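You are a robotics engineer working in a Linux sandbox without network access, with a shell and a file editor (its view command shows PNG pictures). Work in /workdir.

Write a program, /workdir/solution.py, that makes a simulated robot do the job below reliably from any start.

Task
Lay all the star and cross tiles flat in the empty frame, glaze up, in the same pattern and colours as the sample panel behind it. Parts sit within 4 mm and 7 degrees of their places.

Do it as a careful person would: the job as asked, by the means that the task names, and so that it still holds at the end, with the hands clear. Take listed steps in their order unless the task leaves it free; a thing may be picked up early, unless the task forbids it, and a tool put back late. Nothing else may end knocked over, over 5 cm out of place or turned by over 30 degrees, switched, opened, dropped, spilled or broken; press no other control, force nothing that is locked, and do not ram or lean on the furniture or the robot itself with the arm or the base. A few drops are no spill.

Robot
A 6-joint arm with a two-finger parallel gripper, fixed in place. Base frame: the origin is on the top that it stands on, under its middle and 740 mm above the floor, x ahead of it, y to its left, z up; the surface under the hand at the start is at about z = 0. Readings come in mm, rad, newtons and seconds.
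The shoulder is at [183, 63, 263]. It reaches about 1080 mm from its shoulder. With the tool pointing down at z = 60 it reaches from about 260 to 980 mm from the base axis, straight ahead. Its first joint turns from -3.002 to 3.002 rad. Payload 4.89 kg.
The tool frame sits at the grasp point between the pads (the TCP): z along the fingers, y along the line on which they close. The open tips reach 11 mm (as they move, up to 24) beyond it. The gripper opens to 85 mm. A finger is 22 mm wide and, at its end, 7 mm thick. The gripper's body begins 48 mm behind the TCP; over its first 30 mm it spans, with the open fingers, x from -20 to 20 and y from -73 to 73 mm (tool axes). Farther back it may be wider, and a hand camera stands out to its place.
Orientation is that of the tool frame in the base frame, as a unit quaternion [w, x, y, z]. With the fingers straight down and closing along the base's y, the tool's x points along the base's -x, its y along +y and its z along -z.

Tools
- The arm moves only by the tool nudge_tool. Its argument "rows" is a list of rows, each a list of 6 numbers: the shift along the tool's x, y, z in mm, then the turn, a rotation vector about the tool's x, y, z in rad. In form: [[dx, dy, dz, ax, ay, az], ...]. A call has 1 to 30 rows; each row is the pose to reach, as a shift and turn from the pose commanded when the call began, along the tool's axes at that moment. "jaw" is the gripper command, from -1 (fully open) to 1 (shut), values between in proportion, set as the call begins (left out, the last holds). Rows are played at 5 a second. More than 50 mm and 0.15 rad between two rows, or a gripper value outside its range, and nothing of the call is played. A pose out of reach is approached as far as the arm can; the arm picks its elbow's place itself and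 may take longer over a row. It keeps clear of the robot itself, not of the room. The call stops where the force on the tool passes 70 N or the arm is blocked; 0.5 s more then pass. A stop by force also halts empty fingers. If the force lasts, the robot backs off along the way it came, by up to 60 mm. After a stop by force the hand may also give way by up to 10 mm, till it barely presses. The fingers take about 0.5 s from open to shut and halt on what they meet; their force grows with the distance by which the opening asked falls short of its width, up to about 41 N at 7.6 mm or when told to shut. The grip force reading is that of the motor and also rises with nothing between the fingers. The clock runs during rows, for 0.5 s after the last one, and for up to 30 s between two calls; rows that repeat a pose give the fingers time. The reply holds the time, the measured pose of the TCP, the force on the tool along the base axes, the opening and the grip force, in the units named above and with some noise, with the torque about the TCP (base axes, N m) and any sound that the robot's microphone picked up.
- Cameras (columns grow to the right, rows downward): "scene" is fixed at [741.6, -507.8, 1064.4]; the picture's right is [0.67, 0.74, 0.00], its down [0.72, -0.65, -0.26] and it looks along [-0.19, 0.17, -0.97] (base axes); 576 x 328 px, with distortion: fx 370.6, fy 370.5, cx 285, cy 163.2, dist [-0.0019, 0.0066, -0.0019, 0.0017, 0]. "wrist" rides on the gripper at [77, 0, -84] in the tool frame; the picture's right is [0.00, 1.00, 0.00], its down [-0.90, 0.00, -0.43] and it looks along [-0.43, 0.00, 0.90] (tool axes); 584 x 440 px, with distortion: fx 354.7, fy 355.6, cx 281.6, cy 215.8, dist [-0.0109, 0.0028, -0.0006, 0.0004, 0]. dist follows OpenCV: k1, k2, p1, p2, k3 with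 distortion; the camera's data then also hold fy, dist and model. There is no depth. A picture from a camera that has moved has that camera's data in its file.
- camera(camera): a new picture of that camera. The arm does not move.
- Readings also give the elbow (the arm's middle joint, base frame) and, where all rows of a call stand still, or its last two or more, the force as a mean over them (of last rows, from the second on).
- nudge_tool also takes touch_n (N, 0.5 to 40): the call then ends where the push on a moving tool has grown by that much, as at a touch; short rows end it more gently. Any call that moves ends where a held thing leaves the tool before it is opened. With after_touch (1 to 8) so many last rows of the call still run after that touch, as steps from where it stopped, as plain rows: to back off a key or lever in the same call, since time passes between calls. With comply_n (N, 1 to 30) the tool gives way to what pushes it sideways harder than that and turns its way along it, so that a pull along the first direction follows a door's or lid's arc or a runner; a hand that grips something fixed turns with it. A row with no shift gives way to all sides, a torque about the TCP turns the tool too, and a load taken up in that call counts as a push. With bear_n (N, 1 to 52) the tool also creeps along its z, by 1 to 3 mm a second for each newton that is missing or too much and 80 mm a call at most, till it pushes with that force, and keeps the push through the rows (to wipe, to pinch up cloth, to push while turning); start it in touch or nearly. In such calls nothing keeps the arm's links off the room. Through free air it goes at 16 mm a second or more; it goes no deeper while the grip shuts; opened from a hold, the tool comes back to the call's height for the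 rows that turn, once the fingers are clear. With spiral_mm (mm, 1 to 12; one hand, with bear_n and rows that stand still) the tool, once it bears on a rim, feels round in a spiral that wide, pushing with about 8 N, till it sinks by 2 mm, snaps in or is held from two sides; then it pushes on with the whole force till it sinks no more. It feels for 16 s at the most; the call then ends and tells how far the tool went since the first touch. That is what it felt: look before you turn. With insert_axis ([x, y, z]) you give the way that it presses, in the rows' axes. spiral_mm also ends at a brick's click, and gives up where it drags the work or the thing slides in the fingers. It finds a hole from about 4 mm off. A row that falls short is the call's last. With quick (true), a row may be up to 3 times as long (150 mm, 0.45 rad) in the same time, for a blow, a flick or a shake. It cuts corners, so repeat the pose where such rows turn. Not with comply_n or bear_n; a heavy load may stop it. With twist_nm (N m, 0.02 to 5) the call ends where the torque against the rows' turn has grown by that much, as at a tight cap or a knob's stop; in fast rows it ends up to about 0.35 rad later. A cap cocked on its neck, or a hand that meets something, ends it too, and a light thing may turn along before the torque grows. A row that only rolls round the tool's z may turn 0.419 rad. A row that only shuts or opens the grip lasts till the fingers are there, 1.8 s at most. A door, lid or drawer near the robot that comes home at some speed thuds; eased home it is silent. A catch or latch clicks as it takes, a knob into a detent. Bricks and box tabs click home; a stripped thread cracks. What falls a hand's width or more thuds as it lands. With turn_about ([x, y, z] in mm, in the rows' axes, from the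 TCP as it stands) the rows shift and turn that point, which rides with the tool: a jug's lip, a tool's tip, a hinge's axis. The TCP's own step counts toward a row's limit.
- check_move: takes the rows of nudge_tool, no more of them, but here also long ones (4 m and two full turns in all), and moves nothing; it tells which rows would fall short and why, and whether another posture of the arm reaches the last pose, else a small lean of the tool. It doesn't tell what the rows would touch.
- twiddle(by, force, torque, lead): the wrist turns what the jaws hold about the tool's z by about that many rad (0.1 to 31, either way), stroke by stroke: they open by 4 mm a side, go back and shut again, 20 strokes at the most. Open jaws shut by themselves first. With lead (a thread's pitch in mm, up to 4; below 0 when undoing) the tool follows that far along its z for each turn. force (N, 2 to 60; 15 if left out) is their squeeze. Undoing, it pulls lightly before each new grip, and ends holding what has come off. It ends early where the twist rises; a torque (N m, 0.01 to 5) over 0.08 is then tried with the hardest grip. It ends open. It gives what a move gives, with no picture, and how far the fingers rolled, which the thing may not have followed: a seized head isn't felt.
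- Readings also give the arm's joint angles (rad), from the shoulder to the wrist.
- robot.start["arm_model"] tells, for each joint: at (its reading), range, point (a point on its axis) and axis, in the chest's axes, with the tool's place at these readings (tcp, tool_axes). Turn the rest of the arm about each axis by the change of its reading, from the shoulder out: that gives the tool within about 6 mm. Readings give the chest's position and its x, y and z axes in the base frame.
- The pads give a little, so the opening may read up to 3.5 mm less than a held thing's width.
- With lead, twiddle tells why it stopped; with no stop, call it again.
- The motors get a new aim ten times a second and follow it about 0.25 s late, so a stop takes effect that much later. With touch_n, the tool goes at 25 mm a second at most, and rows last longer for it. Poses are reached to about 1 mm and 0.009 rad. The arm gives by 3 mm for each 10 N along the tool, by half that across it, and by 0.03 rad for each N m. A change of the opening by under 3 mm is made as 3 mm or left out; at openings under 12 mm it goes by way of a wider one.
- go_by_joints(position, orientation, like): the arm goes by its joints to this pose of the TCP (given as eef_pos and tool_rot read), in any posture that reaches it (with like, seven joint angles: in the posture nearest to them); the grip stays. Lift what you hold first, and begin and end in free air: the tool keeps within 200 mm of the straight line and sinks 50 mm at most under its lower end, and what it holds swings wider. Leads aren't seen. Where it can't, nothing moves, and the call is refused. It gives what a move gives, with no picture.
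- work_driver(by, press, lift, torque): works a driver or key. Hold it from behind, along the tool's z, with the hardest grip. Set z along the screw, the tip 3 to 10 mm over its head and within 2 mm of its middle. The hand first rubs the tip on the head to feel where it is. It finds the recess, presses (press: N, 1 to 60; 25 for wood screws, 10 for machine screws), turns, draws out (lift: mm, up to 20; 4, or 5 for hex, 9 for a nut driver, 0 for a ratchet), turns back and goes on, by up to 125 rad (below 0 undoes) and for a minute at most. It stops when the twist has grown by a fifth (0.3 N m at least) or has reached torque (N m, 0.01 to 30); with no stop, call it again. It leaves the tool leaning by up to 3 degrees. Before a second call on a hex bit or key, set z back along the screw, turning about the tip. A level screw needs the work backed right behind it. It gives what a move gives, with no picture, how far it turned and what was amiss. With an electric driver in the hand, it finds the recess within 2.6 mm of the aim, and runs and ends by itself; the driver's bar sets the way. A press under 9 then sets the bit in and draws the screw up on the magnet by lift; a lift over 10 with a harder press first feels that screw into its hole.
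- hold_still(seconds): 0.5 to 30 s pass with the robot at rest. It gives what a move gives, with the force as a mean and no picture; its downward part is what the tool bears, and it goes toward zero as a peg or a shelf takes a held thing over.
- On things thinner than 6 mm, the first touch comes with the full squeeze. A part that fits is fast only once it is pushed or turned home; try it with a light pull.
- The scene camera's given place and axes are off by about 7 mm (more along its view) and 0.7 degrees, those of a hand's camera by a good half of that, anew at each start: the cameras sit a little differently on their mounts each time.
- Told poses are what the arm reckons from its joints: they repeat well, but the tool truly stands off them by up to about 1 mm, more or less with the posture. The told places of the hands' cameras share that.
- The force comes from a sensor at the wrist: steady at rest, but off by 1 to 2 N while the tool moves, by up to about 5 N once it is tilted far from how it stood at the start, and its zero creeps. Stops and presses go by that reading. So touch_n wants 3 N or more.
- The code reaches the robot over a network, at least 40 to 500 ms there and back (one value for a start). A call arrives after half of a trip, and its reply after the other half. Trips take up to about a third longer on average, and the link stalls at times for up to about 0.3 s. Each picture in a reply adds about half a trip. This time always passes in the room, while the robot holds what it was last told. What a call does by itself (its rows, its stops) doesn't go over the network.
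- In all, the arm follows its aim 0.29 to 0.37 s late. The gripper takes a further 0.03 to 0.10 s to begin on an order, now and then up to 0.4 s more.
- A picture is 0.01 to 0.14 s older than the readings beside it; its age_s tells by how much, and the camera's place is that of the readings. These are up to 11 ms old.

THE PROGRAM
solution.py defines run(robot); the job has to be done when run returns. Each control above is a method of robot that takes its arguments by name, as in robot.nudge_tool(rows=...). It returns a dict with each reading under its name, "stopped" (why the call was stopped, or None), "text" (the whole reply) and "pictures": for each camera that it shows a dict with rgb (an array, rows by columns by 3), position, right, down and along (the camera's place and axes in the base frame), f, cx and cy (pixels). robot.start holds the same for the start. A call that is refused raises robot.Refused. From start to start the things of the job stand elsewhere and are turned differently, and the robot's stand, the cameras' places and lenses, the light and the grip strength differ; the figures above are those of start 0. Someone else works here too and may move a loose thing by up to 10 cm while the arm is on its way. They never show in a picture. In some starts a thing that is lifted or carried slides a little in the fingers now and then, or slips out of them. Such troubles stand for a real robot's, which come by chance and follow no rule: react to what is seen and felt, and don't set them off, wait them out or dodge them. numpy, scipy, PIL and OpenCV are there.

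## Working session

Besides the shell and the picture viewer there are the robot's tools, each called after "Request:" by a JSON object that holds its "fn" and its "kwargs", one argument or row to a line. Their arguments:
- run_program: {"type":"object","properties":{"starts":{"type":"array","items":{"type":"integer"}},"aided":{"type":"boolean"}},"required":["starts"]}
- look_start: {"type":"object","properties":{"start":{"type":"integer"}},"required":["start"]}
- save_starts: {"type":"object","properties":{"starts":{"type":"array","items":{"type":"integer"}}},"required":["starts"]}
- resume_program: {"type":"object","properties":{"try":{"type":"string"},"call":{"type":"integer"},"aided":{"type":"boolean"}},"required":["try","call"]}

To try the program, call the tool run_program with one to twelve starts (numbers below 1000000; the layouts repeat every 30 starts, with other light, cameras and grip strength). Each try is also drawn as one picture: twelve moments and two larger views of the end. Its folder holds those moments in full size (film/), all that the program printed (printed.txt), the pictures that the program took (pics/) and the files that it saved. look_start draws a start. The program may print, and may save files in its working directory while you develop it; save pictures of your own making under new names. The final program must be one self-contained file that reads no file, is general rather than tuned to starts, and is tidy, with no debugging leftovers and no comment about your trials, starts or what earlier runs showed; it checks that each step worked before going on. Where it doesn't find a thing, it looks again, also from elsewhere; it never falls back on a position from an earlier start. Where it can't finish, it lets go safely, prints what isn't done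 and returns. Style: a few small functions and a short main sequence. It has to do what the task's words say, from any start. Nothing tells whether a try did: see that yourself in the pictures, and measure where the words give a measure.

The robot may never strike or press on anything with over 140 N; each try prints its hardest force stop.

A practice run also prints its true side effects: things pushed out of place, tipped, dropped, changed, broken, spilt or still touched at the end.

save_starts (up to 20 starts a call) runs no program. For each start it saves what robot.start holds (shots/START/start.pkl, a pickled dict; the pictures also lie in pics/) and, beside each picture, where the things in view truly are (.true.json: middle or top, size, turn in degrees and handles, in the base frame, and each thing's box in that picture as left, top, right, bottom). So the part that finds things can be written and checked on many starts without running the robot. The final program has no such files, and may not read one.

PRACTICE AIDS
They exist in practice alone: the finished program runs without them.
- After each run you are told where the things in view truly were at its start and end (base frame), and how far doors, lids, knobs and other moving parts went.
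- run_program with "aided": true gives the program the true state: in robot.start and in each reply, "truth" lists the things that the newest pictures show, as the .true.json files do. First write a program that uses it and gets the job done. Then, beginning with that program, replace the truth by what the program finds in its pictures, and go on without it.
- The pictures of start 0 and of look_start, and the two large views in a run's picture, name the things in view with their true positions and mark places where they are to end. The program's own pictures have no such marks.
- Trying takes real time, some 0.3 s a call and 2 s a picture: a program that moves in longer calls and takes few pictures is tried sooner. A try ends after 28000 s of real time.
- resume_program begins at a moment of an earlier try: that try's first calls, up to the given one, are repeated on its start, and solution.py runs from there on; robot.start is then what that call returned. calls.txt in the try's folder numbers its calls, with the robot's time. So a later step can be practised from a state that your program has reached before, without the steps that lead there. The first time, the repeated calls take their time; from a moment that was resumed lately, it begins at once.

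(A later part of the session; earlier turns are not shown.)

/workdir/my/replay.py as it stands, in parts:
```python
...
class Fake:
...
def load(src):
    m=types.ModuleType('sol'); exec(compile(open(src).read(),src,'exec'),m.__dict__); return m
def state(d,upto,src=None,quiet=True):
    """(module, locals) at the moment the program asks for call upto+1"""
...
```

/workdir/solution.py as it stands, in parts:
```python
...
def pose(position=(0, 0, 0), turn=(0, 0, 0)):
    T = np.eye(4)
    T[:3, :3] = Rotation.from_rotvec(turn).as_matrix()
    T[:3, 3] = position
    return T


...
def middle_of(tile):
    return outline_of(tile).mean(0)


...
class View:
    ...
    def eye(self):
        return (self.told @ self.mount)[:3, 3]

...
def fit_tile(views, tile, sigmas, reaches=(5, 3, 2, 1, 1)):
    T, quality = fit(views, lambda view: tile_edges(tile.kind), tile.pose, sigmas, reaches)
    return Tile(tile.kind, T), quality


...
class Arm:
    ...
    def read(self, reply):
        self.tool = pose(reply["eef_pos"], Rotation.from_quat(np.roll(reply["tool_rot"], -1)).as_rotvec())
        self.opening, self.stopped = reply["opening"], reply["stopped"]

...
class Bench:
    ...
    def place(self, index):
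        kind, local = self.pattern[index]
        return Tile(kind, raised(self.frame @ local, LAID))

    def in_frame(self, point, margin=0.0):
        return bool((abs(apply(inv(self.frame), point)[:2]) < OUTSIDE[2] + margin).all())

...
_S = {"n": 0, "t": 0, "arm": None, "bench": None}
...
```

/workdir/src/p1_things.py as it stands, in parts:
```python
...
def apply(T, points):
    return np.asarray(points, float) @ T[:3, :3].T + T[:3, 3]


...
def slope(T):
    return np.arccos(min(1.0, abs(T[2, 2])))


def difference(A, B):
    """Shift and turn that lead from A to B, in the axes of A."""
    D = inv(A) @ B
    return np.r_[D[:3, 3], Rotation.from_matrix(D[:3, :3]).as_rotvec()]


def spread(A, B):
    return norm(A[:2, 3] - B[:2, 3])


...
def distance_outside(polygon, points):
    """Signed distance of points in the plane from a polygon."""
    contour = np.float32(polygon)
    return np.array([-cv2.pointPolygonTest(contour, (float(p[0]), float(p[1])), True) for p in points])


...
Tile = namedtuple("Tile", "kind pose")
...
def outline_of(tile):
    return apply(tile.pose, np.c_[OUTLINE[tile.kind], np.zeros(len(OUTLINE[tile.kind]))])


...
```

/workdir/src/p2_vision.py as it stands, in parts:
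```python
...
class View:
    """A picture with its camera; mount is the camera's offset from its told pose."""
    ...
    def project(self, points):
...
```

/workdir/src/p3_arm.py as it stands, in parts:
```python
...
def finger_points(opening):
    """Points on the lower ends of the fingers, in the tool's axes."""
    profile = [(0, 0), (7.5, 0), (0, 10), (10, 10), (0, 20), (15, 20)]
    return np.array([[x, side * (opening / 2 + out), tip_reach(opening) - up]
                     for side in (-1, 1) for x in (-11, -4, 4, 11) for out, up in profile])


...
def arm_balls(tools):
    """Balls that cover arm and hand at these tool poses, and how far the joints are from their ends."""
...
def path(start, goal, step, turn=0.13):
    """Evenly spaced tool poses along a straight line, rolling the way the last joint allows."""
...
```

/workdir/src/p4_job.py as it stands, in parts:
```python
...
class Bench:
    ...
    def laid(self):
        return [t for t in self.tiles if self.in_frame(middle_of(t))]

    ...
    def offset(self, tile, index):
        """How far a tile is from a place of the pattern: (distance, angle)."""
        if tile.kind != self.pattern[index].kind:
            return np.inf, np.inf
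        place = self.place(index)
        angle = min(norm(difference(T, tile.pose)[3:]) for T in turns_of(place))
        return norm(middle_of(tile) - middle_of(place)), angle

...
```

View /workdir/runs/007_start9/film.png

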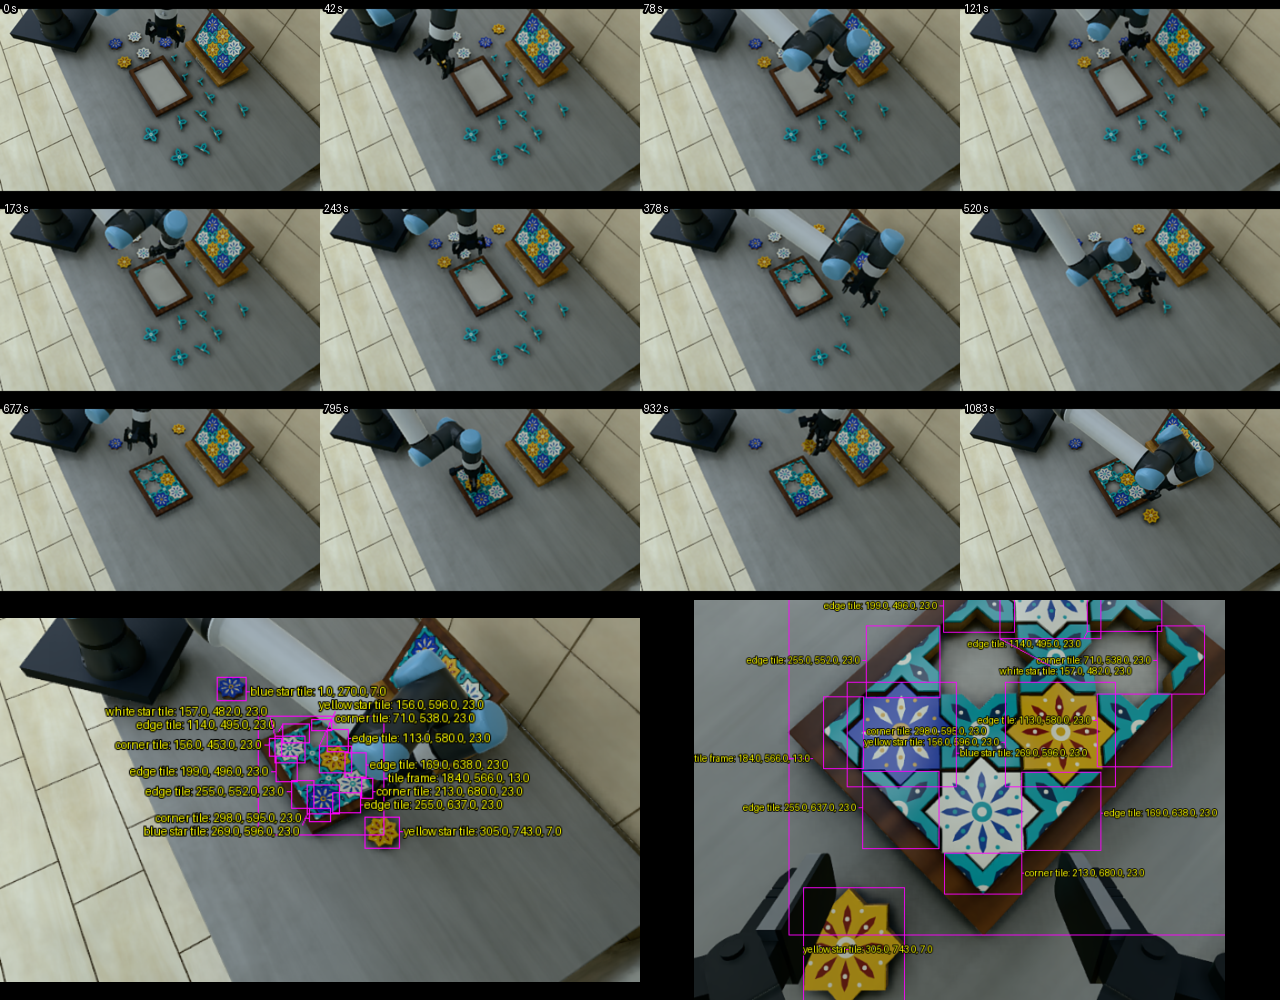

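```bash
cd /workdir && cp solution.py my/solution_v2dev.py && cat > my/exp_body.py <<'E'
import numpy as np, pickle, re
from scipy.spatial.transform import Rotation as R
def run(robot):
    m=robot.start['arm_model']; chest=np.array(robot.start['chest position'])
    idx=[0,1,3,4,5,6]; at=np.array(m['at'])[idx]; ax=np.array(m['axis'])[idx]; pt=np.array(m['point'])[idx]+chest
    T0=np.eye(4); T0[:3,3]=robot.start['eef_pos']; T0[:3,:3]=R.from_quat(np.roll(robot.start['tool_rot'],-1)).as_matrix()
    def fk(q):
        T=np.eye(4)
        for a,p,d in zip(ax,pt,q-at):
            S=np.eye(4); S[:3,:3]=R.from_rotvec(a/np.linalg.norm(a)*d).as_matrix(); S[:3,3]=p-S[:3,:3]@p; T=T@S
        return T@T0
    def row(T):
        D=np.linalg.inv(T0)@T; return [*D[:3,3],*R.from_matrix(D[:3,:3]).as_rotvec()]
    def check(qs):
        try: r=robot.check_move(rows=[[float(v) for v in row(fk(q))] for q in qs])
        except robot.Refused as e: return 'REFUSED '+str(e)
        return r
    bad=np.array([1.857,-0.059,2.208,2.37,1.836,-2.309])
    def sweep(name,q,n=12):
        qs=[at+(q-at)*s for s in np.linspace(0,1,n+1)[1:]]
        r=check(qs); print(name,np.round(q,2),'|',r if isinstance(r,str) else r['text'].replace('\n',' ')[:420])
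    sweep('bad',bad)
    for j,ds in enumerate([(-1.8,-0.9,-0.3,0.3),(-0.3,0.15,0.3),(-0.3,0.2),(-0.4,-0.2,0.2),(-0.3,0.2),(-0.4,0.4,1.0,2.3)]):
        for d in ds:
            q=bad.copy(); q[j]+=d; sweep(f'q{j+1}{d:+}',q)
E
cp my/exp_body.py solution.py
```

```text
(no output)
```

Request:
{"fn": "run_program", "kwargs": {
  "starts": [9]
}}

```text
start 9: the program ran to its end; ended at 4 s after 19 calls; force stops 0; side effects: none; picture: runs/008_start9/film.png
truly, at the start (base frame, mm): tile frame middle [184.0, 566.0, 13.0], turned 45.0 degrees; corner tile middle [9.0, 603.0, 7.0], turned 41.0 degrees; corner tile middle [28.0, 677.0, 7.0], turned 24.0 degrees; corner tile middle [107.0, 682.0, 7.0], turned 37.0 degrees; corner tile middle [113.0, 762.0, 7.0], turned 55.0 degrees; edge tile middle [344.0, 715.0, 7.0], turned 25.0 degrees; edge tile middle [279.0, 795.0, 7.0], turned 57.0 degrees; edge tile middle [184.0, 817.0, 7.0], turned 41.0 degrees; edge tile middle [431.0, 823.0, 7.0], turned 75.0 degrees; edge tile middle [351.0, 874.0, 7.0], turned 37.0 degrees; edge tile middle [208.0, 974.0, 7.0], turned 27.0 degrees; white star tile middle [-73.0, 354.0, 7.0], turned 49.0 degrees; yellow star tile middle [103.0, 356.0, 7.0], turned 38.0 degrees; blue star tile middle [-80.0, 526.0, 7.0], turned 55.0 degrees; blue star tile middle [1.0, 270.0, 7.0], turned 30.0 degrees; yellow star tile middle [-193.0, 573.0, 7.0], turned 105.0 degrees
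truly, at the end (base frame, mm): tile frame middle [184.0, 566.0, 13.0], turned 45.0 degrees; corner tile middle [9.0, 603.0, 7.0], turned 41.0 degrees; corner tile middle [28.0, 677.0, 7.0], turned 24.0 degrees; corner tile middle [107.0, 682.0, 7.0], turned 37.0 degrees; corner tile middle [113.0, 762.0, 7.0], turned 55.0 degrees; edge tile middle [344.0, 715.0, 7.0], turned 25.0 degrees; edge tile middle [279.0, 795.0, 7.0], turned 57.0 degrees; edge tile middle [184.0, 817.0, 7.0], turned 41.0 degrees; edge tile middle [431.0, 823.0, 7.0], turned 75.0 degrees; edge tile middle [351.0, 874.0, 7.0], turned 37.0 degrees; edge tile middle [208.0, 974.0, 7.0], turned 27.0 degrees; white star tile middle [-73.0, 354.0, 7.0], turned 49.0 degrees; yellow star tile middle [103.0, 356.0, 7.0], turned 38.0 degrees; blue star tile middle [-80.0, 526.0, 7.0], turned 55.0 degrees; blue star tile middle [1.0, 270.0, 7.0], turned 30.0 degrees; yellow star tile middle [-193.0, 573.0, 7.0], turned 105.0 degrees
the arm reaches the last pose)
q3+0.2 [ 1.86 -0.06  2.41  2.37  1.84 -2.31] | would fall short: row 10, 11, 12 (row 10: joint 6 at its end (1 is at the shoulder); short by 8.0 mm and 1.414 rad; no clear posture reaches the last pose from here; it does with the tool turned by [0.122, 0.227, 0.052] rad about the base axes)
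q4-0.4 [ 1.86 -0.06  2.21  1.97  1.84 -2.31] | would fall short: row 10, 11, 12 (row 10: joint 6 at its end (1 is at the shoulder); short by 7.0 mm and 1.449 rad; no clear posture reaches the last pose from here; it does with the tool turned by [0.122, 0.227, 0.017] rad about the base axes)
q4-0.2 [ 1.86 -0.06  2.21  2.17  1.84 -2.31] | would fall short: row 10, 11, 12 (row 10: joint 6 at its end (1 is at the shoulder); short by 7.0 mm and 1.414 rad; no clear posture reaches the last pose from here; it does with the tool turned by [0.122, 0.227, 0.052] rad about the base axes)
q4+0.2 [ 1.86 -0.06  2.21  2.57  1.84 -2.31] | would fall short: row 10, 11, 12 (row 10: joint 6 at its end (1 is at the shoulder); short by 8.0 mm and 1.379 rad; no clear posture reaches the last pose from here; it does with the tool turned by [0.14, 0.192, 0.122] rad about the base axes)
q5-0.3 [ 1.86 -0.06  2.21  2.37  1.54 -2.31] | would fall short: row 10, 11, 12 (row 10: joint 6 at its end (1 is at the shoulder); short by 9.0 mm and 1.449 rad; no clear posture reaches the last pose from here; it does with the tool turned by [0.14, 0.227, 0.035] rad about the base axes)
q5+0.2 [ 1.86 -0.06  2.21  2.37  2.04 -2.31] | would fall short: row 10, 11, 12 (row 10: joint 6 at its end (1 is at the shoulder); short by 6.0 mm and 1.344 rad; no clear posture reaches the last pose from here; it does with the tool turned by [0.122, 0.192, 0.122] rad about the base axes)
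q6-0.4 [ 1.86 -0.06  2.21  2.37  1.84 -2.71] | would fall short: row 9, 10, 11, 12 (row 9: joint 6 at its end (1 is at the shoulder); short by 8.0 mm and 1.379 rad; no clear posture reaches the last pose from here; it does with the tool turned by [0.035, 0.244, 0.087] rad about the base axes)
q6+0.4 [ 1.86 -0.06  2.21  2.37  1.84 -1.91] | would fall short: row 11, 12 (row 11: joint 6 at its end (1 is at the shoulder); short by 7.0 mm and 1.449 rad; no clear posture reaches the last pose from here; it does with the tool turned by [0.209, 0.14, 0.087] rad about the base axes)
q6+1.0 [ 1.86 -0.06  2.21  2.37  1.84 -1.31] | every row is in reach
q6+2.3 [ 1.86 -0.06  2.21  2.37  1.84 -0.01] | every row is in reach
```

```bash
cd /workdir && cat runs/008_start9/printed.txt | cut -c1-330
```

```text
bad [ 1.86 -0.06  2.21  2.37  1.84 -2.31] | would fall short: row 10, 11, 12 (row 10: joint 6 at its end (1 is at the shoulder); short by 7.0 mm and 1.396 rad; no clear posture reaches the last pose from here; it does with the tool turned by [0.14, 0.209, 0.087] rad about the base axes)
q1-1.8 [ 0.06 -0.06  2.21  2.37  1.84 -2.31] | every row is in reach
q1-0.9 [ 0.96 -0.06  2.21  2.37  1.84 -2.31] | would fall short: row 12 (row 12: joint 6 at its end (1 is at the shoulder); short by 1.0 mm and 0.838 rad; another posture of the arm reaches the last pose)
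q1-0.3 [ 1.56 -0.06  2.21  2.37  1.84 -2.31] | would fall short: row 10, 11, 12 (row 10: joint 6 at its end (1 is at the shoulder); short by 4.0 mm and 1.396 rad; another posture of the arm reaches the last pose)
q1+0.3 [ 2.16 -0.06  2.21  2.37  1.84 -2.31] | would fall short: row 9, 10, 11, 12 (row 9: joint 6 at its end (1 is at the shoulder); short by 13.0 mm and 1.676 rad; no clear posture reaches the last pose from here; it does with the tool turned by [0.07, 0.244, 0.087] rad about the base axes)
q2-0.3 [ 1.86 -0.36  2.21  2.37  1.84 -2.31] | would fall short: row 8, 9, 10, 11, 12 (row 8: the arm would meet the robot's body; short by 4.0 mm and 0.052 rad; another posture of the arm reaches the last pose)
q2+0.15 [ 1.86  0.09  2.21  2.37  1.84 -2.31] | would fall short: row 10, 11, 12 (row 10: joint 6 at its end (1 is at the shoulder); short by 7.0 mm and 1.414 rad; another posture of the arm reaches the last pose)
q2+0.3 [ 1.86  0.24  2.21  2.37  1.84 -2.31] | would fall short: row 10, 11, 12 (row 10: joint 6 at its end (1 is at the shoulder); short by 8.0 mm and 1.431 rad; another posture of the arm reaches the last pose)
q3-0.3 [ 1.86 -0.06  1.91  2.37  1.84 -2.31] | would fall short: row 10, 11, 12 (row 10: joint 6 at its end (1 is at the shoulder); short by 9.0 mm and 1.379 rad; another posture of the arm reaches the last pose)
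q3+0.2 [ 1.86 -0.06  2.41  2.37  1.84 -2.31] | would fall short: row 10, 11, 12 (row 10: joint 6 at its end (1 is at the shoulder); short by 8.0 mm and 1.414 rad; no clear posture reaches the last pose from here; it does with the tool turned by [0.122, 0.227, 0.052] rad about the base axes)
q4-0.4 [ 1.86 -0.06  2.21  1.97  1.84 -2.31] | would fall short: row 10, 11, 12 (row 10: joint 6 at its end (1 is at the shoulder); short by 7.0 mm and 1.449 rad; no clear posture reaches the last pose from here; it does with the tool turned by [0.122, 0.227, 0.017] rad about the base axes)
q4-0.2 [ 1.86 -0.06  2.21  2.17  1.84 -2.31] | would fall short: row 10, 11, 12 (row 10: joint 6 at its end (1 is at the shoulder); short by 7.0 mm and 1.414 rad; no clear posture reaches the last pose from here; it does with the tool turned by [0.122, 0.227, 0.052] rad about the base axes)
q4+0.2 [ 1.86 -0.06  2.21  2.57  1.84 -2.31] | would fall short: row 10, 11, 12 (row 10: joint 6 at its end (1 is at the shoulder); short by 8.0 mm and 1.379 rad; no clear posture reaches the last pose from here; it does with the tool turned by [0.14, 0.192, 0.122] rad about the base axes)
q5-0.3 [ 1.86 -0.06  2.21  2.37  1.54 -2.31] | would fall short: row 10, 11, 12 (row 10: joint 6 at its end (1 is at the shoulder); short by 9.0 mm and 1.449 rad; no clear posture reaches the last pose from here; it does with the tool turned by [0.14, 0.227, 0.035] rad about the base axes)
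q5+0.2 [ 1.86 -0.06  2.21  2.37  2.04 -2.31] | would fall short: row 10, 11, 12 (row 10: joint 6 at its end (1 is at the shoulder); short by 6.0 mm and 1.344 rad; no clear posture reaches the last pose from here; it does with the tool turned by [0.122, 0.192, 0.122] rad about the base axes)
q6-0.4 [ 1.86 -0.06  2.21  2.37  1.84 -2.71] | would fall short: row 9, 10, 11, 12 (row 9: joint 6 at its end (1 is at the shoulder); short by 8.0 mm and 1.379 rad; no clear posture reaches the last pose from here; it does with the tool turned by [0.035, 0.244, 0.087] rad about the base axes)
q6+0.4 [ 1.86 -0.06  2.21  2.37  1.84 -1.91] | would fall short: row 11, 12 (row 11: joint 6 at its end (1 is at the shoulder); short by 7.0 mm and 1.449 rad; no clear posture reaches the last pose from here; it does with the tool turned by [0.209, 0.14, 0.087] rad about the base axes)
q6+1.0 [ 1.86 -0.06  2.21  2.37  1.84 -1.31] | every row is in reach
q6+2.3 [ 1.86 -0.06  2.21  2.37  1.84 -0.01] | every row is in reach
```

```bash
cd /workdir && python3 - <<'E'
s=open('my/exp_body.py').read()
s=s[:s.index("    bad=np.array")]
s+='''
    def first_bad(r):
        if isinstance(r,str): return r
        t=r['text']
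        mm=re.search(r'\\(row (\\d+): ([^;]*);',t)
        return (int(mm.group(1)),mm.group(2)) if mm else None
    for q1 in np.arange(-2.6,2.65,0.2):
        def cfg(q1,q2):
            q3=1.75 if q2>-0.2 else 1.75-(q2+0.2)*0.8
            return np.array([q1,q2,q3,q2+q3,1.5708,q1])
        go=[at+(cfg(q1,0.45)-at)*s for s in np.linspace(0,1,7)[1:]]
        q2s=np.linspace(0.45,-0.93,24)
        fb=first_bad(check(go+[cfg(q1,q) for q in q2s]))
        if isinstance(fb,tuple) and fb[0]>6:
            k=fb[0]-7; fine=np.linspace(q2s[max(k-2,0)],q2s[k]-0.02,15)
            f2=first_bad(check(go+[cfg(q1,q) for q in fine]))
            print(round(q1,2),round(q2s[k],2),fb[1],'| fine',round(fine[f2[0]-7],3) if isinstance(f2,tuple) else f2)
        else: print(round(q1,2),fb)
'''
open('solution.py','w').write(s)
E
```

```text
(no output)
```

Request:
{"fn": "run_program", "kwargs": {
  "starts": [9]
}}

```text
start 9: the program ran to its end; ended at 7 s after 35 calls; force stops 0; side effects: none; picture: runs/009_start9/film.png
truly, at the start (base frame, mm): tile frame middle [184.0, 566.0, 13.0], turned 45.0 degrees; corner tile middle [9.0, 603.0, 7.0], turned 41.0 degrees; corner tile middle [28.0, 677.0, 7.0], turned 24.0 degrees; corner tile middle [107.0, 682.0, 7.0], turned 37.0 degrees; corner tile middle [113.0, 762.0, 7.0], turned 55.0 degrees; edge tile middle [344.0, 715.0, 7.0], turned 25.0 degrees; edge tile middle [279.0, 795.0, 7.0], turned 57.0 degrees; edge tile middle [184.0, 817.0, 7.0], turned 41.0 degrees; edge tile middle [431.0, 823.0, 7.0], turned 75.0 degrees; edge tile middle [351.0, 874.0, 7.0], turned 37.0 degrees; edge tile middle [208.0, 974.0, 7.0], turned 27.0 degrees; white star tile middle [-73.0, 354.0, 7.0], turned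 49.0 degrees; yellow star tile middle [103.0, 356.0, 7.0], turned 38.0 degrees; blue star tile middle [-80.0, 526.0, 7.0], turned 55.0 degrees; blue star tile middle [1.0, 270.0, 7.0], turned 30.0 degrees; yellow star tile middle [-193.0, 573.0, 7.0], turned 105.0 degrees
truly, at the end (base frame, mm): tile frame middle [184.0, 566.0, 13.0], turned 45.0 degrees; corner tile middle [9.0, 603.0, 7.0], turned 41.0 degrees; corner tile middle [28.0, 677.0, 7.0], turned 24.0 degrees; corner tile middle [107.0, 682.0, 7.0], turned 37.0 degrees; corner tile middle [113.0, 762.0, 7.0], turned 55.0 degrees; edge tile middle [344.0, 715.0, 7.0], turned 25.0 degrees; edge tile middle [279.0, 795.0, 7.0], turned 57.0 degrees; edge tile middle [184.0, 817.0, 7.0], turned 41.0 degrees; edge tile middle [431.0, 823.0, 7.0], turned 75.0 degrees; edge tile middle [351.0, 874.0, 7.0], turned 37.0 degrees; edge tile middle [208.0, 974.0, 7.0], turned 27.0 degrees; white star tile middle [-73.0, 354.0, 7.0], turned 49.0 degrees; yellow star tile middle [103.0, 356.0, 7.0], turned 38.0 degrees; blue star tile middle [-80.0, 526.0, 7.0], turned 55.0 degrees; blue star tile middle [1.0, 270.0, 7.0], turned 30.0 degrees; yellow star tile middle [-193.0, 573.0, 7.0], turned 105.0 degrees
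-2.6 (5, "the arm would meet the robot's body")
-2.4 (6, "the arm would meet the robot's body")
-2.2 (6, "the arm would meet the robot's body")
-2.0 (6, "the arm would meet the robot's body")
-1.8 None
-1.6 None
-1.4 None
-1.2 None
-1.0 None
-0.8 None
-0.6 None
-0.4 None
-0.2 None
0.0 None
0.2 None
0.4 None
0.6 -0.39 the arm would meet the robot's body | fine -0.4
0.8 -0.33 the arm would meet the robot's body | fine -0.31
1.0 -0.33 the arm would meet the robot's body | fine -0.29
1.2 -0.33 the arm would meet the robot's body | fine -0.3
1.4 -0.27 the arm would meet the robot's body | fine -0.23
1.6 -0.21 the arm would meet the robot's body | fine -0.17
1.8 -0.09 the arm would meet the robot's body | fine -0.09
2.0 -0.03 the arm would meet the robot's body | fine -0.01
2.2 (6, "the arm would meet the robot's body")
2.4 (5, "the arm would meet the robot's body")
2.6 (5, "the arm would meet the robot's body")
```

```bash
cd /workdir && cat runs/009_start9/printed.txt; ls shots; ls runs/007_start9/film | head -20
```

```text
-2.6 (5, "the arm would meet the robot's body")
-2.4 (6, "the arm would meet the robot's body")
-2.2 (6, "the arm would meet the robot's body")
-2.0 (6, "the arm would meet the robot's body")
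-1.8 None
-1.6 None
-1.4 None
-1.2 None
-1.0 None
-0.8 None
-0.6 None
-0.4 None
-0.2 None
0.0 None
0.2 None
0.4 None
0.6 -0.39 the arm would meet the robot's body | fine -0.4
0.8 -0.33 the arm would meet the robot's body | fine -0.31
1.0 -0.33 the arm would meet the robot's body | fine -0.29
1.2 -0.33 the arm would meet the robot's body | fine -0.3
1.4 -0.27 the arm would meet the robot's body | fine -0.23
1.6 -0.21 the arm would meet the robot's body | fine -0.17
1.8 -0.09 the arm would meet the robot's body | fine -0.09
2.0 -0.03 the arm would meet the robot's body | fine -0.01
2.2 (6, "the arm would meet the robot's body")
2.4 (5, "the arm would meet the robot's body")
2.6 (5, "the arm would meet the robot's body")
0
1
10
11
12
13
14
15
16
17
18
19
2
3
4
5
6
7
8
9
00_0s.png
01_42s.png
02_78s.png
03_121s.png
04_173s.png
05_243s.png
06_378s.png
07_520s.png
08_677s.png
09_795s.png
10_932s.png
11_1083s.png
```

```bash
cd /workdir && python3 - <<'E'
import cv2,numpy as np,glob
ims=[]
for k in (9,4,12,15,17,7):
    f=sorted(glob.glob(f'shots/{k}/pics/*scene.png'))[0]
    im=cv2.imread(f); im=cv2.resize(im,(576,328)); im=np.uint8(255*(im/255.)**.6); cv2.putText(im,str(k),(5,320),0,.8,(0,0,255),2); ims.append(im)
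cv2.imwrite('my/o.png',np.vstack([np.hstack(ims[i:i+2]) for i in (0,2,4)]))
E
```

```text
(no output)
```

View /workdir/my/o.png

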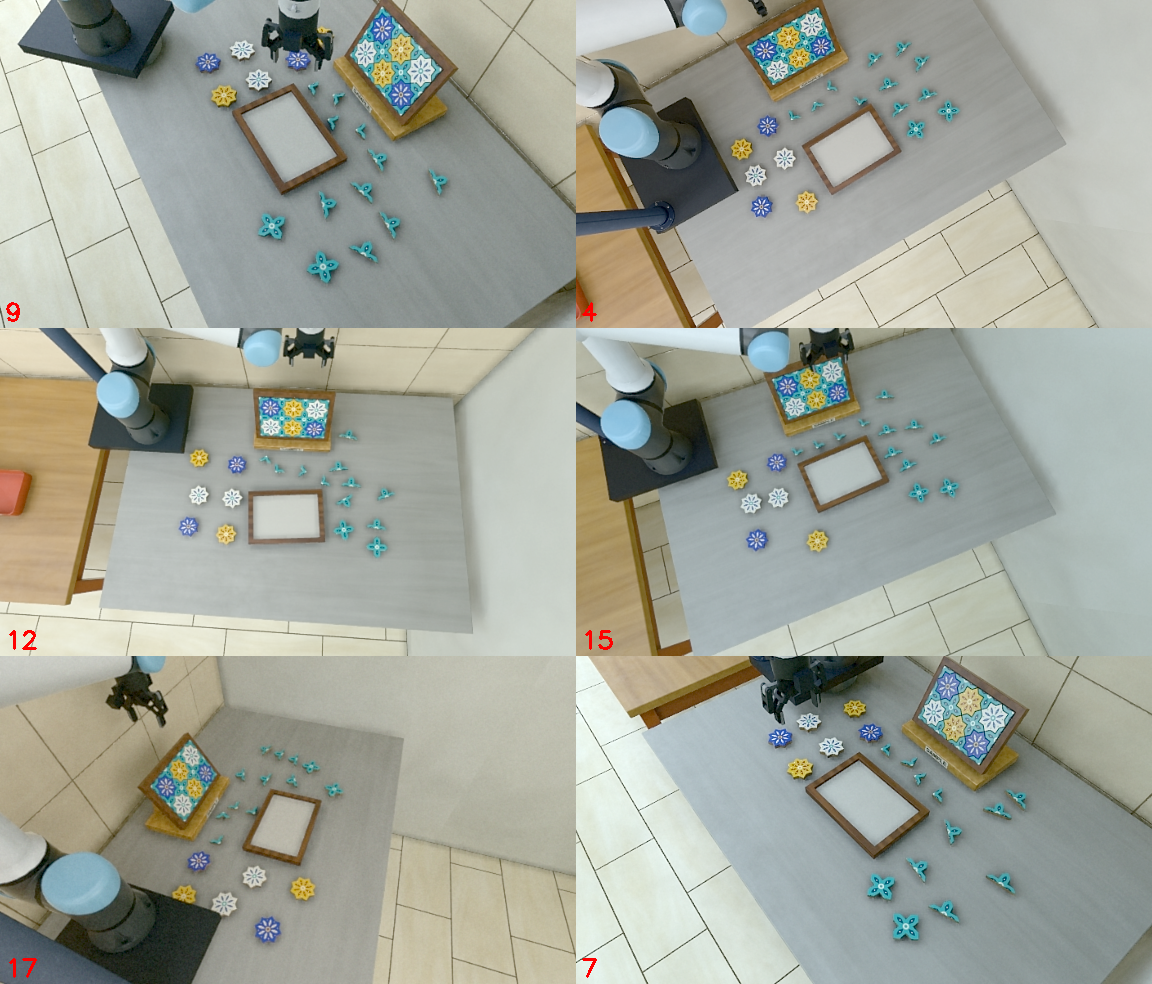

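```bash
cd /workdir && cat > my/t15.py <<'E'
import pickle,sys,cv2,numpy as np
sys.path.insert(0,'my'); import replay
from scipy.optimize import least_squares
from scipy.spatial.transform import Rotation as R
m=replay.load('my/solution_v2dev.py')
s=pickle.load(open('shots/4/start.pkl','rb')); p=s['pictures']['scene']
for k in ('position','right','down','along','dist'): p[k]=np.array(p[k],float)
v=m.View(p); h,w=p['rgb'].shape[:2]
px=np.array([90*w/576,217*h/328])
r=least_squares(lambda x:v.project([[x[0],x[1],100]])[0]-px,[0,0]); print('foot',r.x)
s=pickle.load(open('shots/9/start.pkl','rb'))
am=s['arm_model']; chest=np.array(s['chest position'])
idx=[0,1,3,4,5,6]; at=np.array(am['at'])[idx]; ax=np.array(am['axis'])[idx]; pt=np.array(am['point'])[idx]+chest
T0=np.eye(4); T0[:3,3]=s['eef_pos']; T0[:3,:3]=R.from_quat(np.roll(s['tool_rot'],-1)).as_matrix()
def fk(q):
    T=np.eye(4)
    for a,p,d in zip(ax,pt,q-at):
        S=np.eye(4); S[:3,:3]=R.from_rotvec(a/np.linalg.norm(a)*d).as_matrix(); S[:3,3]=p-S[:3,:3]@p; T=T@S
    return T@T0
def cfg(q1,q2):
    q3=1.75 if q2>-0.2 else 1.75-(q2+0.2)*0.8
    return np.array([q1,q2,q3,q2+q3,1.5708,q1])
B=[(.6,-.4),(.8,-.31),(1,-.29),(1.2,-.3),(1.4,-.23),(1.6,-.17),(1.8,-.09),(2,-.01),(1.857,-.059),(2.028,.01),(2.15,.45),(-1.9,.45)]
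tools=np.array([fk(cfg(*b)) for b in B]); c,rad,sp=m.arm_balls(tools)
def gaps(x,c): return (np.linalg.norm(c[...,:2]-x[:2],axis=2)-rad).min(1)
print('gap to axis',gaps(r.x,c).round(0))
f=least_squares(lambda x:gaps(x,c[:10])-x[2],[*r.x,30]); print(f.x,gaps(f.x,c).round(0))
for q1 in (0,.2,.4,-1.8,-1.6):
    t=np.array([fk(cfg(q1,q2)) for q2 in np.linspace(.45,-.93,24)]); print(q1,gaps(f.x,m.arm_balls(t)[0]).min().round(0),gaps(r.x,m.arm_balls(t)[0]).min().round(0))
E
python3 my/t15.py
```

```text
foot [ -57.4 -188.5]
gap to axis [ 58.  52.  45.  37.  51.  58.  61.  66.  66.  71. 141.  15.]
[-61.3 -75.3 -39.9] [-32. -41. -35. -47. -35. -40. -47. -43. -42. -39.  34.  75.]
0 38.0 150.0
0.2 12.0 124.0
0.4 -16.0 90.0
-1.8 44.0 15.0
-1.6 62.0 55.0
```

```bash
cd /workdir && grep -n -B4 -A6 "STOP" runs/007_start4/printed.txt | cut -c1-260; cat > my/t16.py <<'E'
import sys,numpy as np
sys.path.insert(0,'my'); import replay
np.set_printoptions(suppress=True,precision=2,linewidth=200)
for d,c in (('runs/007_start9',326),('runs/007_start4',219)):
    m,L=replay.state(d,c); arm=L['arm']; calls=L['calls']
    for i in range(c-2,c+2):
        n,k,o=calls[i]; print(i+1,n,len(k.get('rows',[])),{a:b for a,b in k.items() if a!='rows'},o.get('eef_pos'),o.get('ft_force'),o.get('torque'),o.get('joint angles'),o.get('stopped'))
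    print('goal',L['goal'][:3,3],m.slope(L['goal'])/m.DEG)
    o=calls[c][2]; arm.read(o); fp=m.apply(arm.tool,m.finger_points(arm.opening)); print('lowest finger point',fp[:,2].min())
    if 'held' in L:
        T=arm.tool@L['held'].pose; print('held',T[:3,3],m.difference(L['target'],T))
        b=L['bench']
        for t in b.laid():
            if m.spread(t.pose,T)<75: print(t.kind,[(k,np.round(b.offset(t,k),3)) for k in range(18) if b.offset(t,k)[0]<10], m.distance_outside(m.outline_of(t)[:,:2],m.outline_of(m.Tile('white',T))).min())
E
python3 my/t16.py
```

```text
44-[204 343s]   held [-0.7 -0.1  0.   0.  -0.  -0.2] 21.7
45-[209 351s]   -> 6 ok 6:0.7/0.1
46-[215 360s] pick white@[ 319.3 -184.3   14. ] y16.4 s0.0 cost 0.0 w 68.2 got 68.5 tilt 0 direct True
47-[217 363s]   held [-0.2 -0.3  0.   0.   0.   0.4] 68.5
48:[220 367s] STOP stopped in row 6: the force on the tool changed by as much as was asked; the commanded pose now lies on the ro [613.1, -224.6, 55.4] [0.6, -0.3, 1.0] 68.5
49-[223 369s]   held [ 0. -0.  0.  0.  0.  0.] 68.5
50-[230 378s]   -> 17 ok 17:1.3/0.3
51-[236 388s] pick yellow@[ 313.8 -350.5   14. ] y20.9 s0.0 cost 0.0 w 68.2 got 67.9 tilt 0 direct True
52-[238 390s]   held [-0.1 -0.1  0.   0.   0.   0.2] 67.9
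53-[244 398s]   -> 16 ok 16:1.5/0.6
54-[250 408s] pick blue@[321.6 -55.7  14. ] y18.5 s0.0 cost 16.0 w 68.2 got 70.1 tilt 10 direct False
325 check_move 2 {} None None None None None
326 nudge_tool 4 {'jaw': 0.21411764705882352} [212.0, 967.9, 49.0] [0.0, 0.0, 1.0] [-0.09, -0.09, -0.01] [1.183, 1.34, 0.0, 0.586, 2.285, 1.185, 2.353] None
327 nudge_tool 12 {'touch_n': 4} [211.7, 968.2, 31.6] [-0.6, -0.1, 0.8] [-0.05, -0.13, -0.06] [1.183, 1.367, 0.0, 0.576, 2.302, 1.185, 2.354] stopped in row 12: the force on the tool changed by as much as was asked; the commanded pose now lies on the row's line, as far along as the tool got
328 nudge_tool 8 {'jaw': 0.21411764705882352} [212.4, 967.2, 82.0] [-0.2, 0.7, 0.1] [-0.11, -0.05, 0.0] [1.183, 1.292, 0.0, 0.6, 2.251, 1.185, 2.353] None
goal [211.6 967.7  28.8] 30.0000000767668
lowest finger point 5.940286116496214
218 nudge_tool 1 {} [612.8, -227.0, 60.3] [0.5, 0.1, 0.0] [0.0, 0.07, 0.0] [-0.621, 0.606, 0.0, 1.874, 2.477, 1.559, 2.089] None
219 nudge_tool 1 {} [612.4, -225.5, 58.8] [0.4, -0.3, -0.4] [0.05, 0.06, 0.01] [-0.616, 0.607, 0.0, 1.876, 2.482, 1.567, 2.096] None
220 nudge_tool 7 {'touch_n': 4} [613.1, -224.6, 55.4] [0.6, -0.3, 1.0] [0.09, 0.11, 0.01] [-0.614, 0.616, 0.0, 1.876, 2.489, 1.566, 2.096] stopped in row 6: the force on the tool changed by as much as was asked; the commanded pose now lies on the row's line, as far along as the tool got
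221 nudge_tool 2 {} [612.8, -224.4, 75.1] [-0.3, -0.4, -1.0] [0.06, -0.03, 0.0] [-0.614, 0.578, 0.0, 1.873, 2.447, 1.567, 2.098] None
goal [ 612.7 -225.3   48.1] 0.41306758618715594
lowest finger point 38.597077187330534
held [ 612.7 -225.4   43.8] [ 0.8  0.2 13.8  0.   0.  -0. ]
corner [(2, array([1.6, 0. ]))] -0.613687992153783
cross [(11, array([0.2, 0. ]))] 2.6526892694023774
edge [(7, array([0.7, 0. ]))] 1.8491380852119657
edge [(6, array([0.7, 0. ]))] 1.8381100029331774
```

```bash
cd /workdir && cat > my/t17.py <<'E'
import sys,numpy as np,pickle
sys.path.insert(0,'my'); import replay
np.set_printoptions(suppress=True,precision=1,linewidth=200,sign=' ')
d=sys.argv[1]
m=replay.load(d+'/solution.py'); m._log=lambda *a:None
S={}
lg=m.let_go
def let_go(arm,bench,held):
    S['tool']=arm.tool.copy(); S['n']=m._S['n']; S['pend']=True; S['frame']=bench.frame.copy(); S['open']=arm.opening
    lg(arm,bench,held)
m.let_go=let_go
fh=m.feel_held
def feel(arm,view,held):
    r=fh(arm,view,held); S['held']=r; S['h0']=held
    exp=m.Tile(held.kind,arm.tool@held.pose); f,q=m.fit_tile([view],exp,m.FREE,(3,2,1,1))
    S['free']=(m.inv(arm.tool)@f.pose)[:3,3]-r.pose[:3,3] if r else None
    return r
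m.feel_held=feel
ob=m.observe
def observe(arm,bench,view,c,h):
    r=ob(arm,bench,view,c,h)
    if S.pop('pend',None) and bench.in_frame(c):
        k=min(range(18),key=lambda k:np.linalg.norm(m.middle_of(bench.place(k))-c)); p=bench.place(k)
        t=min(bench.tiles,key=lambda t:bench.offset(t,k)[0]); R=S['tool'][:3,:3]
        err=R.T@(m.middle_of(t)-m.middle_of(p))
        pred=R.T@(m.middle_of(m.Tile(t.kind,S['tool']@S['held'].pose))-m.middle_of(p))
        df=R.T@(m.middle_of(p)-m.apply(S['frame']@m.inv(bench.frame),m.middle_of(p)))
        print(f"{S['n']:4d} {t.kind:7s} open {S['open']:5.1f} seen",err[:2],'arm',pred*[1,1,-1],'rest',(err-pred)[:2],'frame',df[:2],'free',S['free'],'pick',S['held'].pose[:3,3]-S['h0'].pose[:3,3])
    return r
m.observe=observe
try: m.run(replay.Fake(d))
except replay.End: pass
E
(python3 my/t17.py runs/007_start4 > my/o4.txt &  python3 my/t17.py runs/007_start0 > my/o0.txt; wait); cat my/o4.txt; echo; cat my/o0.txt
```

```text
  41 corner  open   9.6 seen [-0.5 -0.3] arm [-0.5 -0.2  2.6] rest [-0.  -0.1] frame [ 0.2  0.1] free [-0.7  0.3  1.1] pick [-0.1  1.4  0. ]
  58 edge    open  21.1 seen [-0.2 -0.1] arm [-0.1  0.5  1. ] rest [-0.1 -0.5] frame [-0.1  0.1] free [ 0.1  0.1 -0.3] pick [-0.   0.5  0. ]
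  72 corner  open   9.6 seen [-0.4 -0.6] arm [-0.6 -0.1  0.8] rest [ 0.2 -0.5] frame [ 0.   0.1] free [-0.  -0.1 -0.1] pick [ 0.1 -0.3  0. ]
  89 cross   open  51.5 seen [ 0.2 -0.6] arm [ 0.4 -0.2  0.4] rest [-0.2 -0.4] frame [ 0.1 -0.2] free [-0.2  0.   0.2] pick [ 0.1  0.5 -0. ]
 106 corner  open   9.6 seen [-1.6  0.3] arm [ 0.5 -0.2  3.3] rest [-2.1  0.5] frame [-0.7  0.3] free [-0.3 -0.9  0. ] pick [-0.4  0.6 -0. ]
 120 corner  open   9.6 seen [ 0.1 -0.5] arm [ 0.1  0.3  1.6] rest [-0.1 -0.7] frame [-0.1 -0.3] free [ 0.4 -0.1 -1.1] pick [-0.1  0.6 -0. ]
 134 edge    open  21.1 seen [ 0.8 -0.7] arm [ 0.6  0.1  0.5] rest [ 0.2 -0.8] frame [-0.2  0.1] free [ 0.1 -0.2 -0.1] pick [ 0.   0.8  0. ]
 148 edge    open  21.1 seen [-0.5 -0.4] arm [-0.   0.1  1.2] rest [-0.5 -0.4] frame [-0.4  0.2] free [-0.   0.1  0.1] pick [-0.1  0.2 -0. ]
 163 edge    open  21.1 seen [ 0.2 -0.3] arm [ 0.4  0.4  0.7] rest [-0.3 -0.7] frame [ 0.  -0.1] free [-0.1  0.3  0. ] pick [ 0.2  0.8  0. ]
 176 cross   open  51.5 seen [-0.  -0.3] arm [-0.4  0.4  1.3] rest [ 0.3 -0.7] frame [ 0.2 -0.4] free [-0.2  0.   0.3] pick [ 0.9  0.8  0. ]
 191 edge    open  21.1 seen [ 0.5 -0.5] arm [ 0.3  0.   1.3] rest [ 0.2 -0.5] frame [-0.  -0.1] free [ 0.   0.2  0. ] pick [ 0.5  0.4 -0. ]
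 206 edge    open  21.7 seen [ 0.2 -0.7] arm [ 0.2  0.3  1.2] rest [-0. -1.] frame [ 0. -0.] free [ 0.2  0.3 -0.3] pick [ 0.1  0.7 -0. ]
 227 white   open  68.5 seen [ 0.5 -1.2] arm [-0.3 -0.1  7. ] rest [ 0.8 -1.2] frame [-0.2 -0.2] free [ 0.5 -0.  -0.6] pick [ 0.  0. -0.]
 241 yellow  open  67.9 seen [ 1.4 -0.4] arm [ 1.3  0.4  7.5] rest [ 0.1 -0.8] frame [-1.1 -0.4] free [ 0.3  0.  -0.3] pick [-0.1  0.1 -0. ]
 264 blue    open  68.5 seen [ 0.  -0.5] arm [-1.2 -0.   7.9] rest [ 1.2 -0.5] frame [ 0.9  0.2] free [-0.2  0.   0.2] pick [ 0.1  0.8 -0. ]
 287 white   open  67.9 seen [ 1.1 -0.7] arm [ 0.3  0.1  8. ] rest [ 0.8 -0.8] frame [-0.3  0.1] free [ 0.6 -0.  -0.9] pick [-0.5  0.8 -0. ]
 301 blue    open  68.8 seen [ 1.5  0. ] arm [-0.1  0.8  5.1] rest [ 1.6 -0.8] frame [ 0.4 -0.4] free [ 0.  0. -0.] pick [-0.5  1.  -0. ]
 325 yellow  open  68.5 seen [-2.4 -0.2] arm [-0.9  0.5  7.1] rest [-1.6 -0.6] frame [ 0.8 -0.7] free [ 0.5 -0.  -0.6] pick [-0.2  0.7  0. ]
All tiles lie in the frame as in the sample.

  35 corner  open   9.6 seen [-0.6  1.1] arm [ 0.6  1.   1.7] rest [-1.3  0.1] frame [-0.3 -0. ] free [ 2.9  0.9 -5.2] pick [ 0.4  0.  -0. ]
  49 corner  open   9.6 seen [-1.2 -0.2] arm [ 0.1  0.2  2.2] rest [-1.3 -0.4] frame [ 0.   0.1] free [ 3.2  1.  -5.8] pick [ 0.2  0.4 -0. ]
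  62 corner  open   9.6 seen [-0.5 -0. ] arm [-0.  -0.4  1.6] rest [-0.5  0.3] frame [ 0.1  0.1] free [ 1.7 -0.8 -3.2] pick [ 0.6 -0.1 -0. ]
  80 edge    open  21.1 seen [-1.  -0.1] arm [-0.5 -0.3  1. ] rest [-0.5  0.2] frame [ 0. -0.] free [ 0.5 -0.3 -0.8] pick [ 0.6  0.2 -0. ]
  94 edge    open  21.1 seen [-0.2 -0.4] arm [ 0.8 -0.2  1.4] rest [-1.  -0.3] frame [-0.4  0. ] free [ 0.7  0.3 -1.1] pick [ 1.2  0.1 -0. ]
 109 corner  open   9.6 seen [-1.2 -0.9] arm [-0.3 -0.1  2.4] rest [-0.8 -0.8] frame [ 0.  -0.1] free [ 2.3  1.3 -4.6] pick [ 0.5  0.6 -0. ]
 125 cross   open  51.6 seen [-0.6 -0.5] arm [-0.   0.   0.6] rest [-0.6 -0.6] frame [ 0.   0.5] free [ 0.3 -0.  -0.3] pick [ 0.8  0.8 -0. ]
 139 edge    open  21.1 seen [ 0.3 -0.5] arm [ 1.2 -0.1  0.6] rest [-0.9 -0.4] frame [-1.2  0.1] free [ 0.5  0.3 -0.8] pick [ 0.3  0.5 -0. ]
 154 edge    open  21.6 seen [-0.  -0.4] arm [ 0.2 -0.3  1.2] rest [-0.2 -0.1] frame [-0.6  0. ] free [ 0.7  0.2 -1. ] pick [ 0.9  0.2 -0. ]
 170 edge    open  21.1 seen [ 0.4 -0.7] arm [ 0.4 -0.2  0.6] rest [ 0.  -0.5] frame [-0.8  0. ] free [ 0.4  0.2 -0.7] pick [ 1.   0.2  0. ]
 184 cross   open  51.6 seen [ 0.3  0.2] arm [ 0.   0.3  1.2] rest [ 0.3 -0.1] frame [ 0.  -0.1] free [ 0.5  0.  -0.6] pick [ 0.9  1.  -0. ]
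 199 edge    open  21.1 seen [-0.2 -0.6] arm [ 0.5  0.1  0.7] rest [-0.6 -0.7] frame [ 0.  0.] free [ 0.8  0.2 -1.1] pick [ 0.7  0.6  0. ]
 212 white   open  68.4 seen [ 0.8  0.7] arm [-0.3 -0.1  6.5] rest [ 1.1  0.8] frame [-0.   0.1] free [ 0.7  0.  -1. ] pick [ 0.1  0.9  0. ]
 228 yellow  open  67.9 seen [ 1.3  0.1] arm [ 1.2  0.5  8.1] rest [ 0.1 -0.4] frame [-0.7 -0.1] free [ 0.7  0.  -0.9] pick [ 0.5  0.7  0. ]
 252 blue    open  68.4 seen [ 0.9 -0.8] arm [-0.  -0.3  6.7] rest [ 0.9 -0.5] frame [ 0.1 -0.2] free [ 0.7 -0.  -0.8] pick [ 0.4  0.6  0. ]
 274 white   open  68.4 seen [ 0.5  0.1] arm [ 0.1  0.9  6.5] rest [ 0.4 -0.7] frame [ 0.2 -0.4] free [ 0.8 -0.  -1. ] pick [ 0.4  0.6  0. ]
 288 blue    open  67.9 seen [-0.5 -0.3] arm [-0.1  0.5  7.3] rest [-0.4 -0.8] frame [ 0.1 -0.1] free [ 0.9 -0.  -1. ] pick [ 0.1  0.6 -0. ]
 312 yellow  open  67.9 seen [-0.1  0.4] arm [ 0.2  0.3  7.7] rest [-0.3  0. ] frame [-0.1  0.1] free [ 0.8 -0.  -1.1] pick [ 0.1  0.1 -0. ]
All tiles lie in the frame as in the sample.
```

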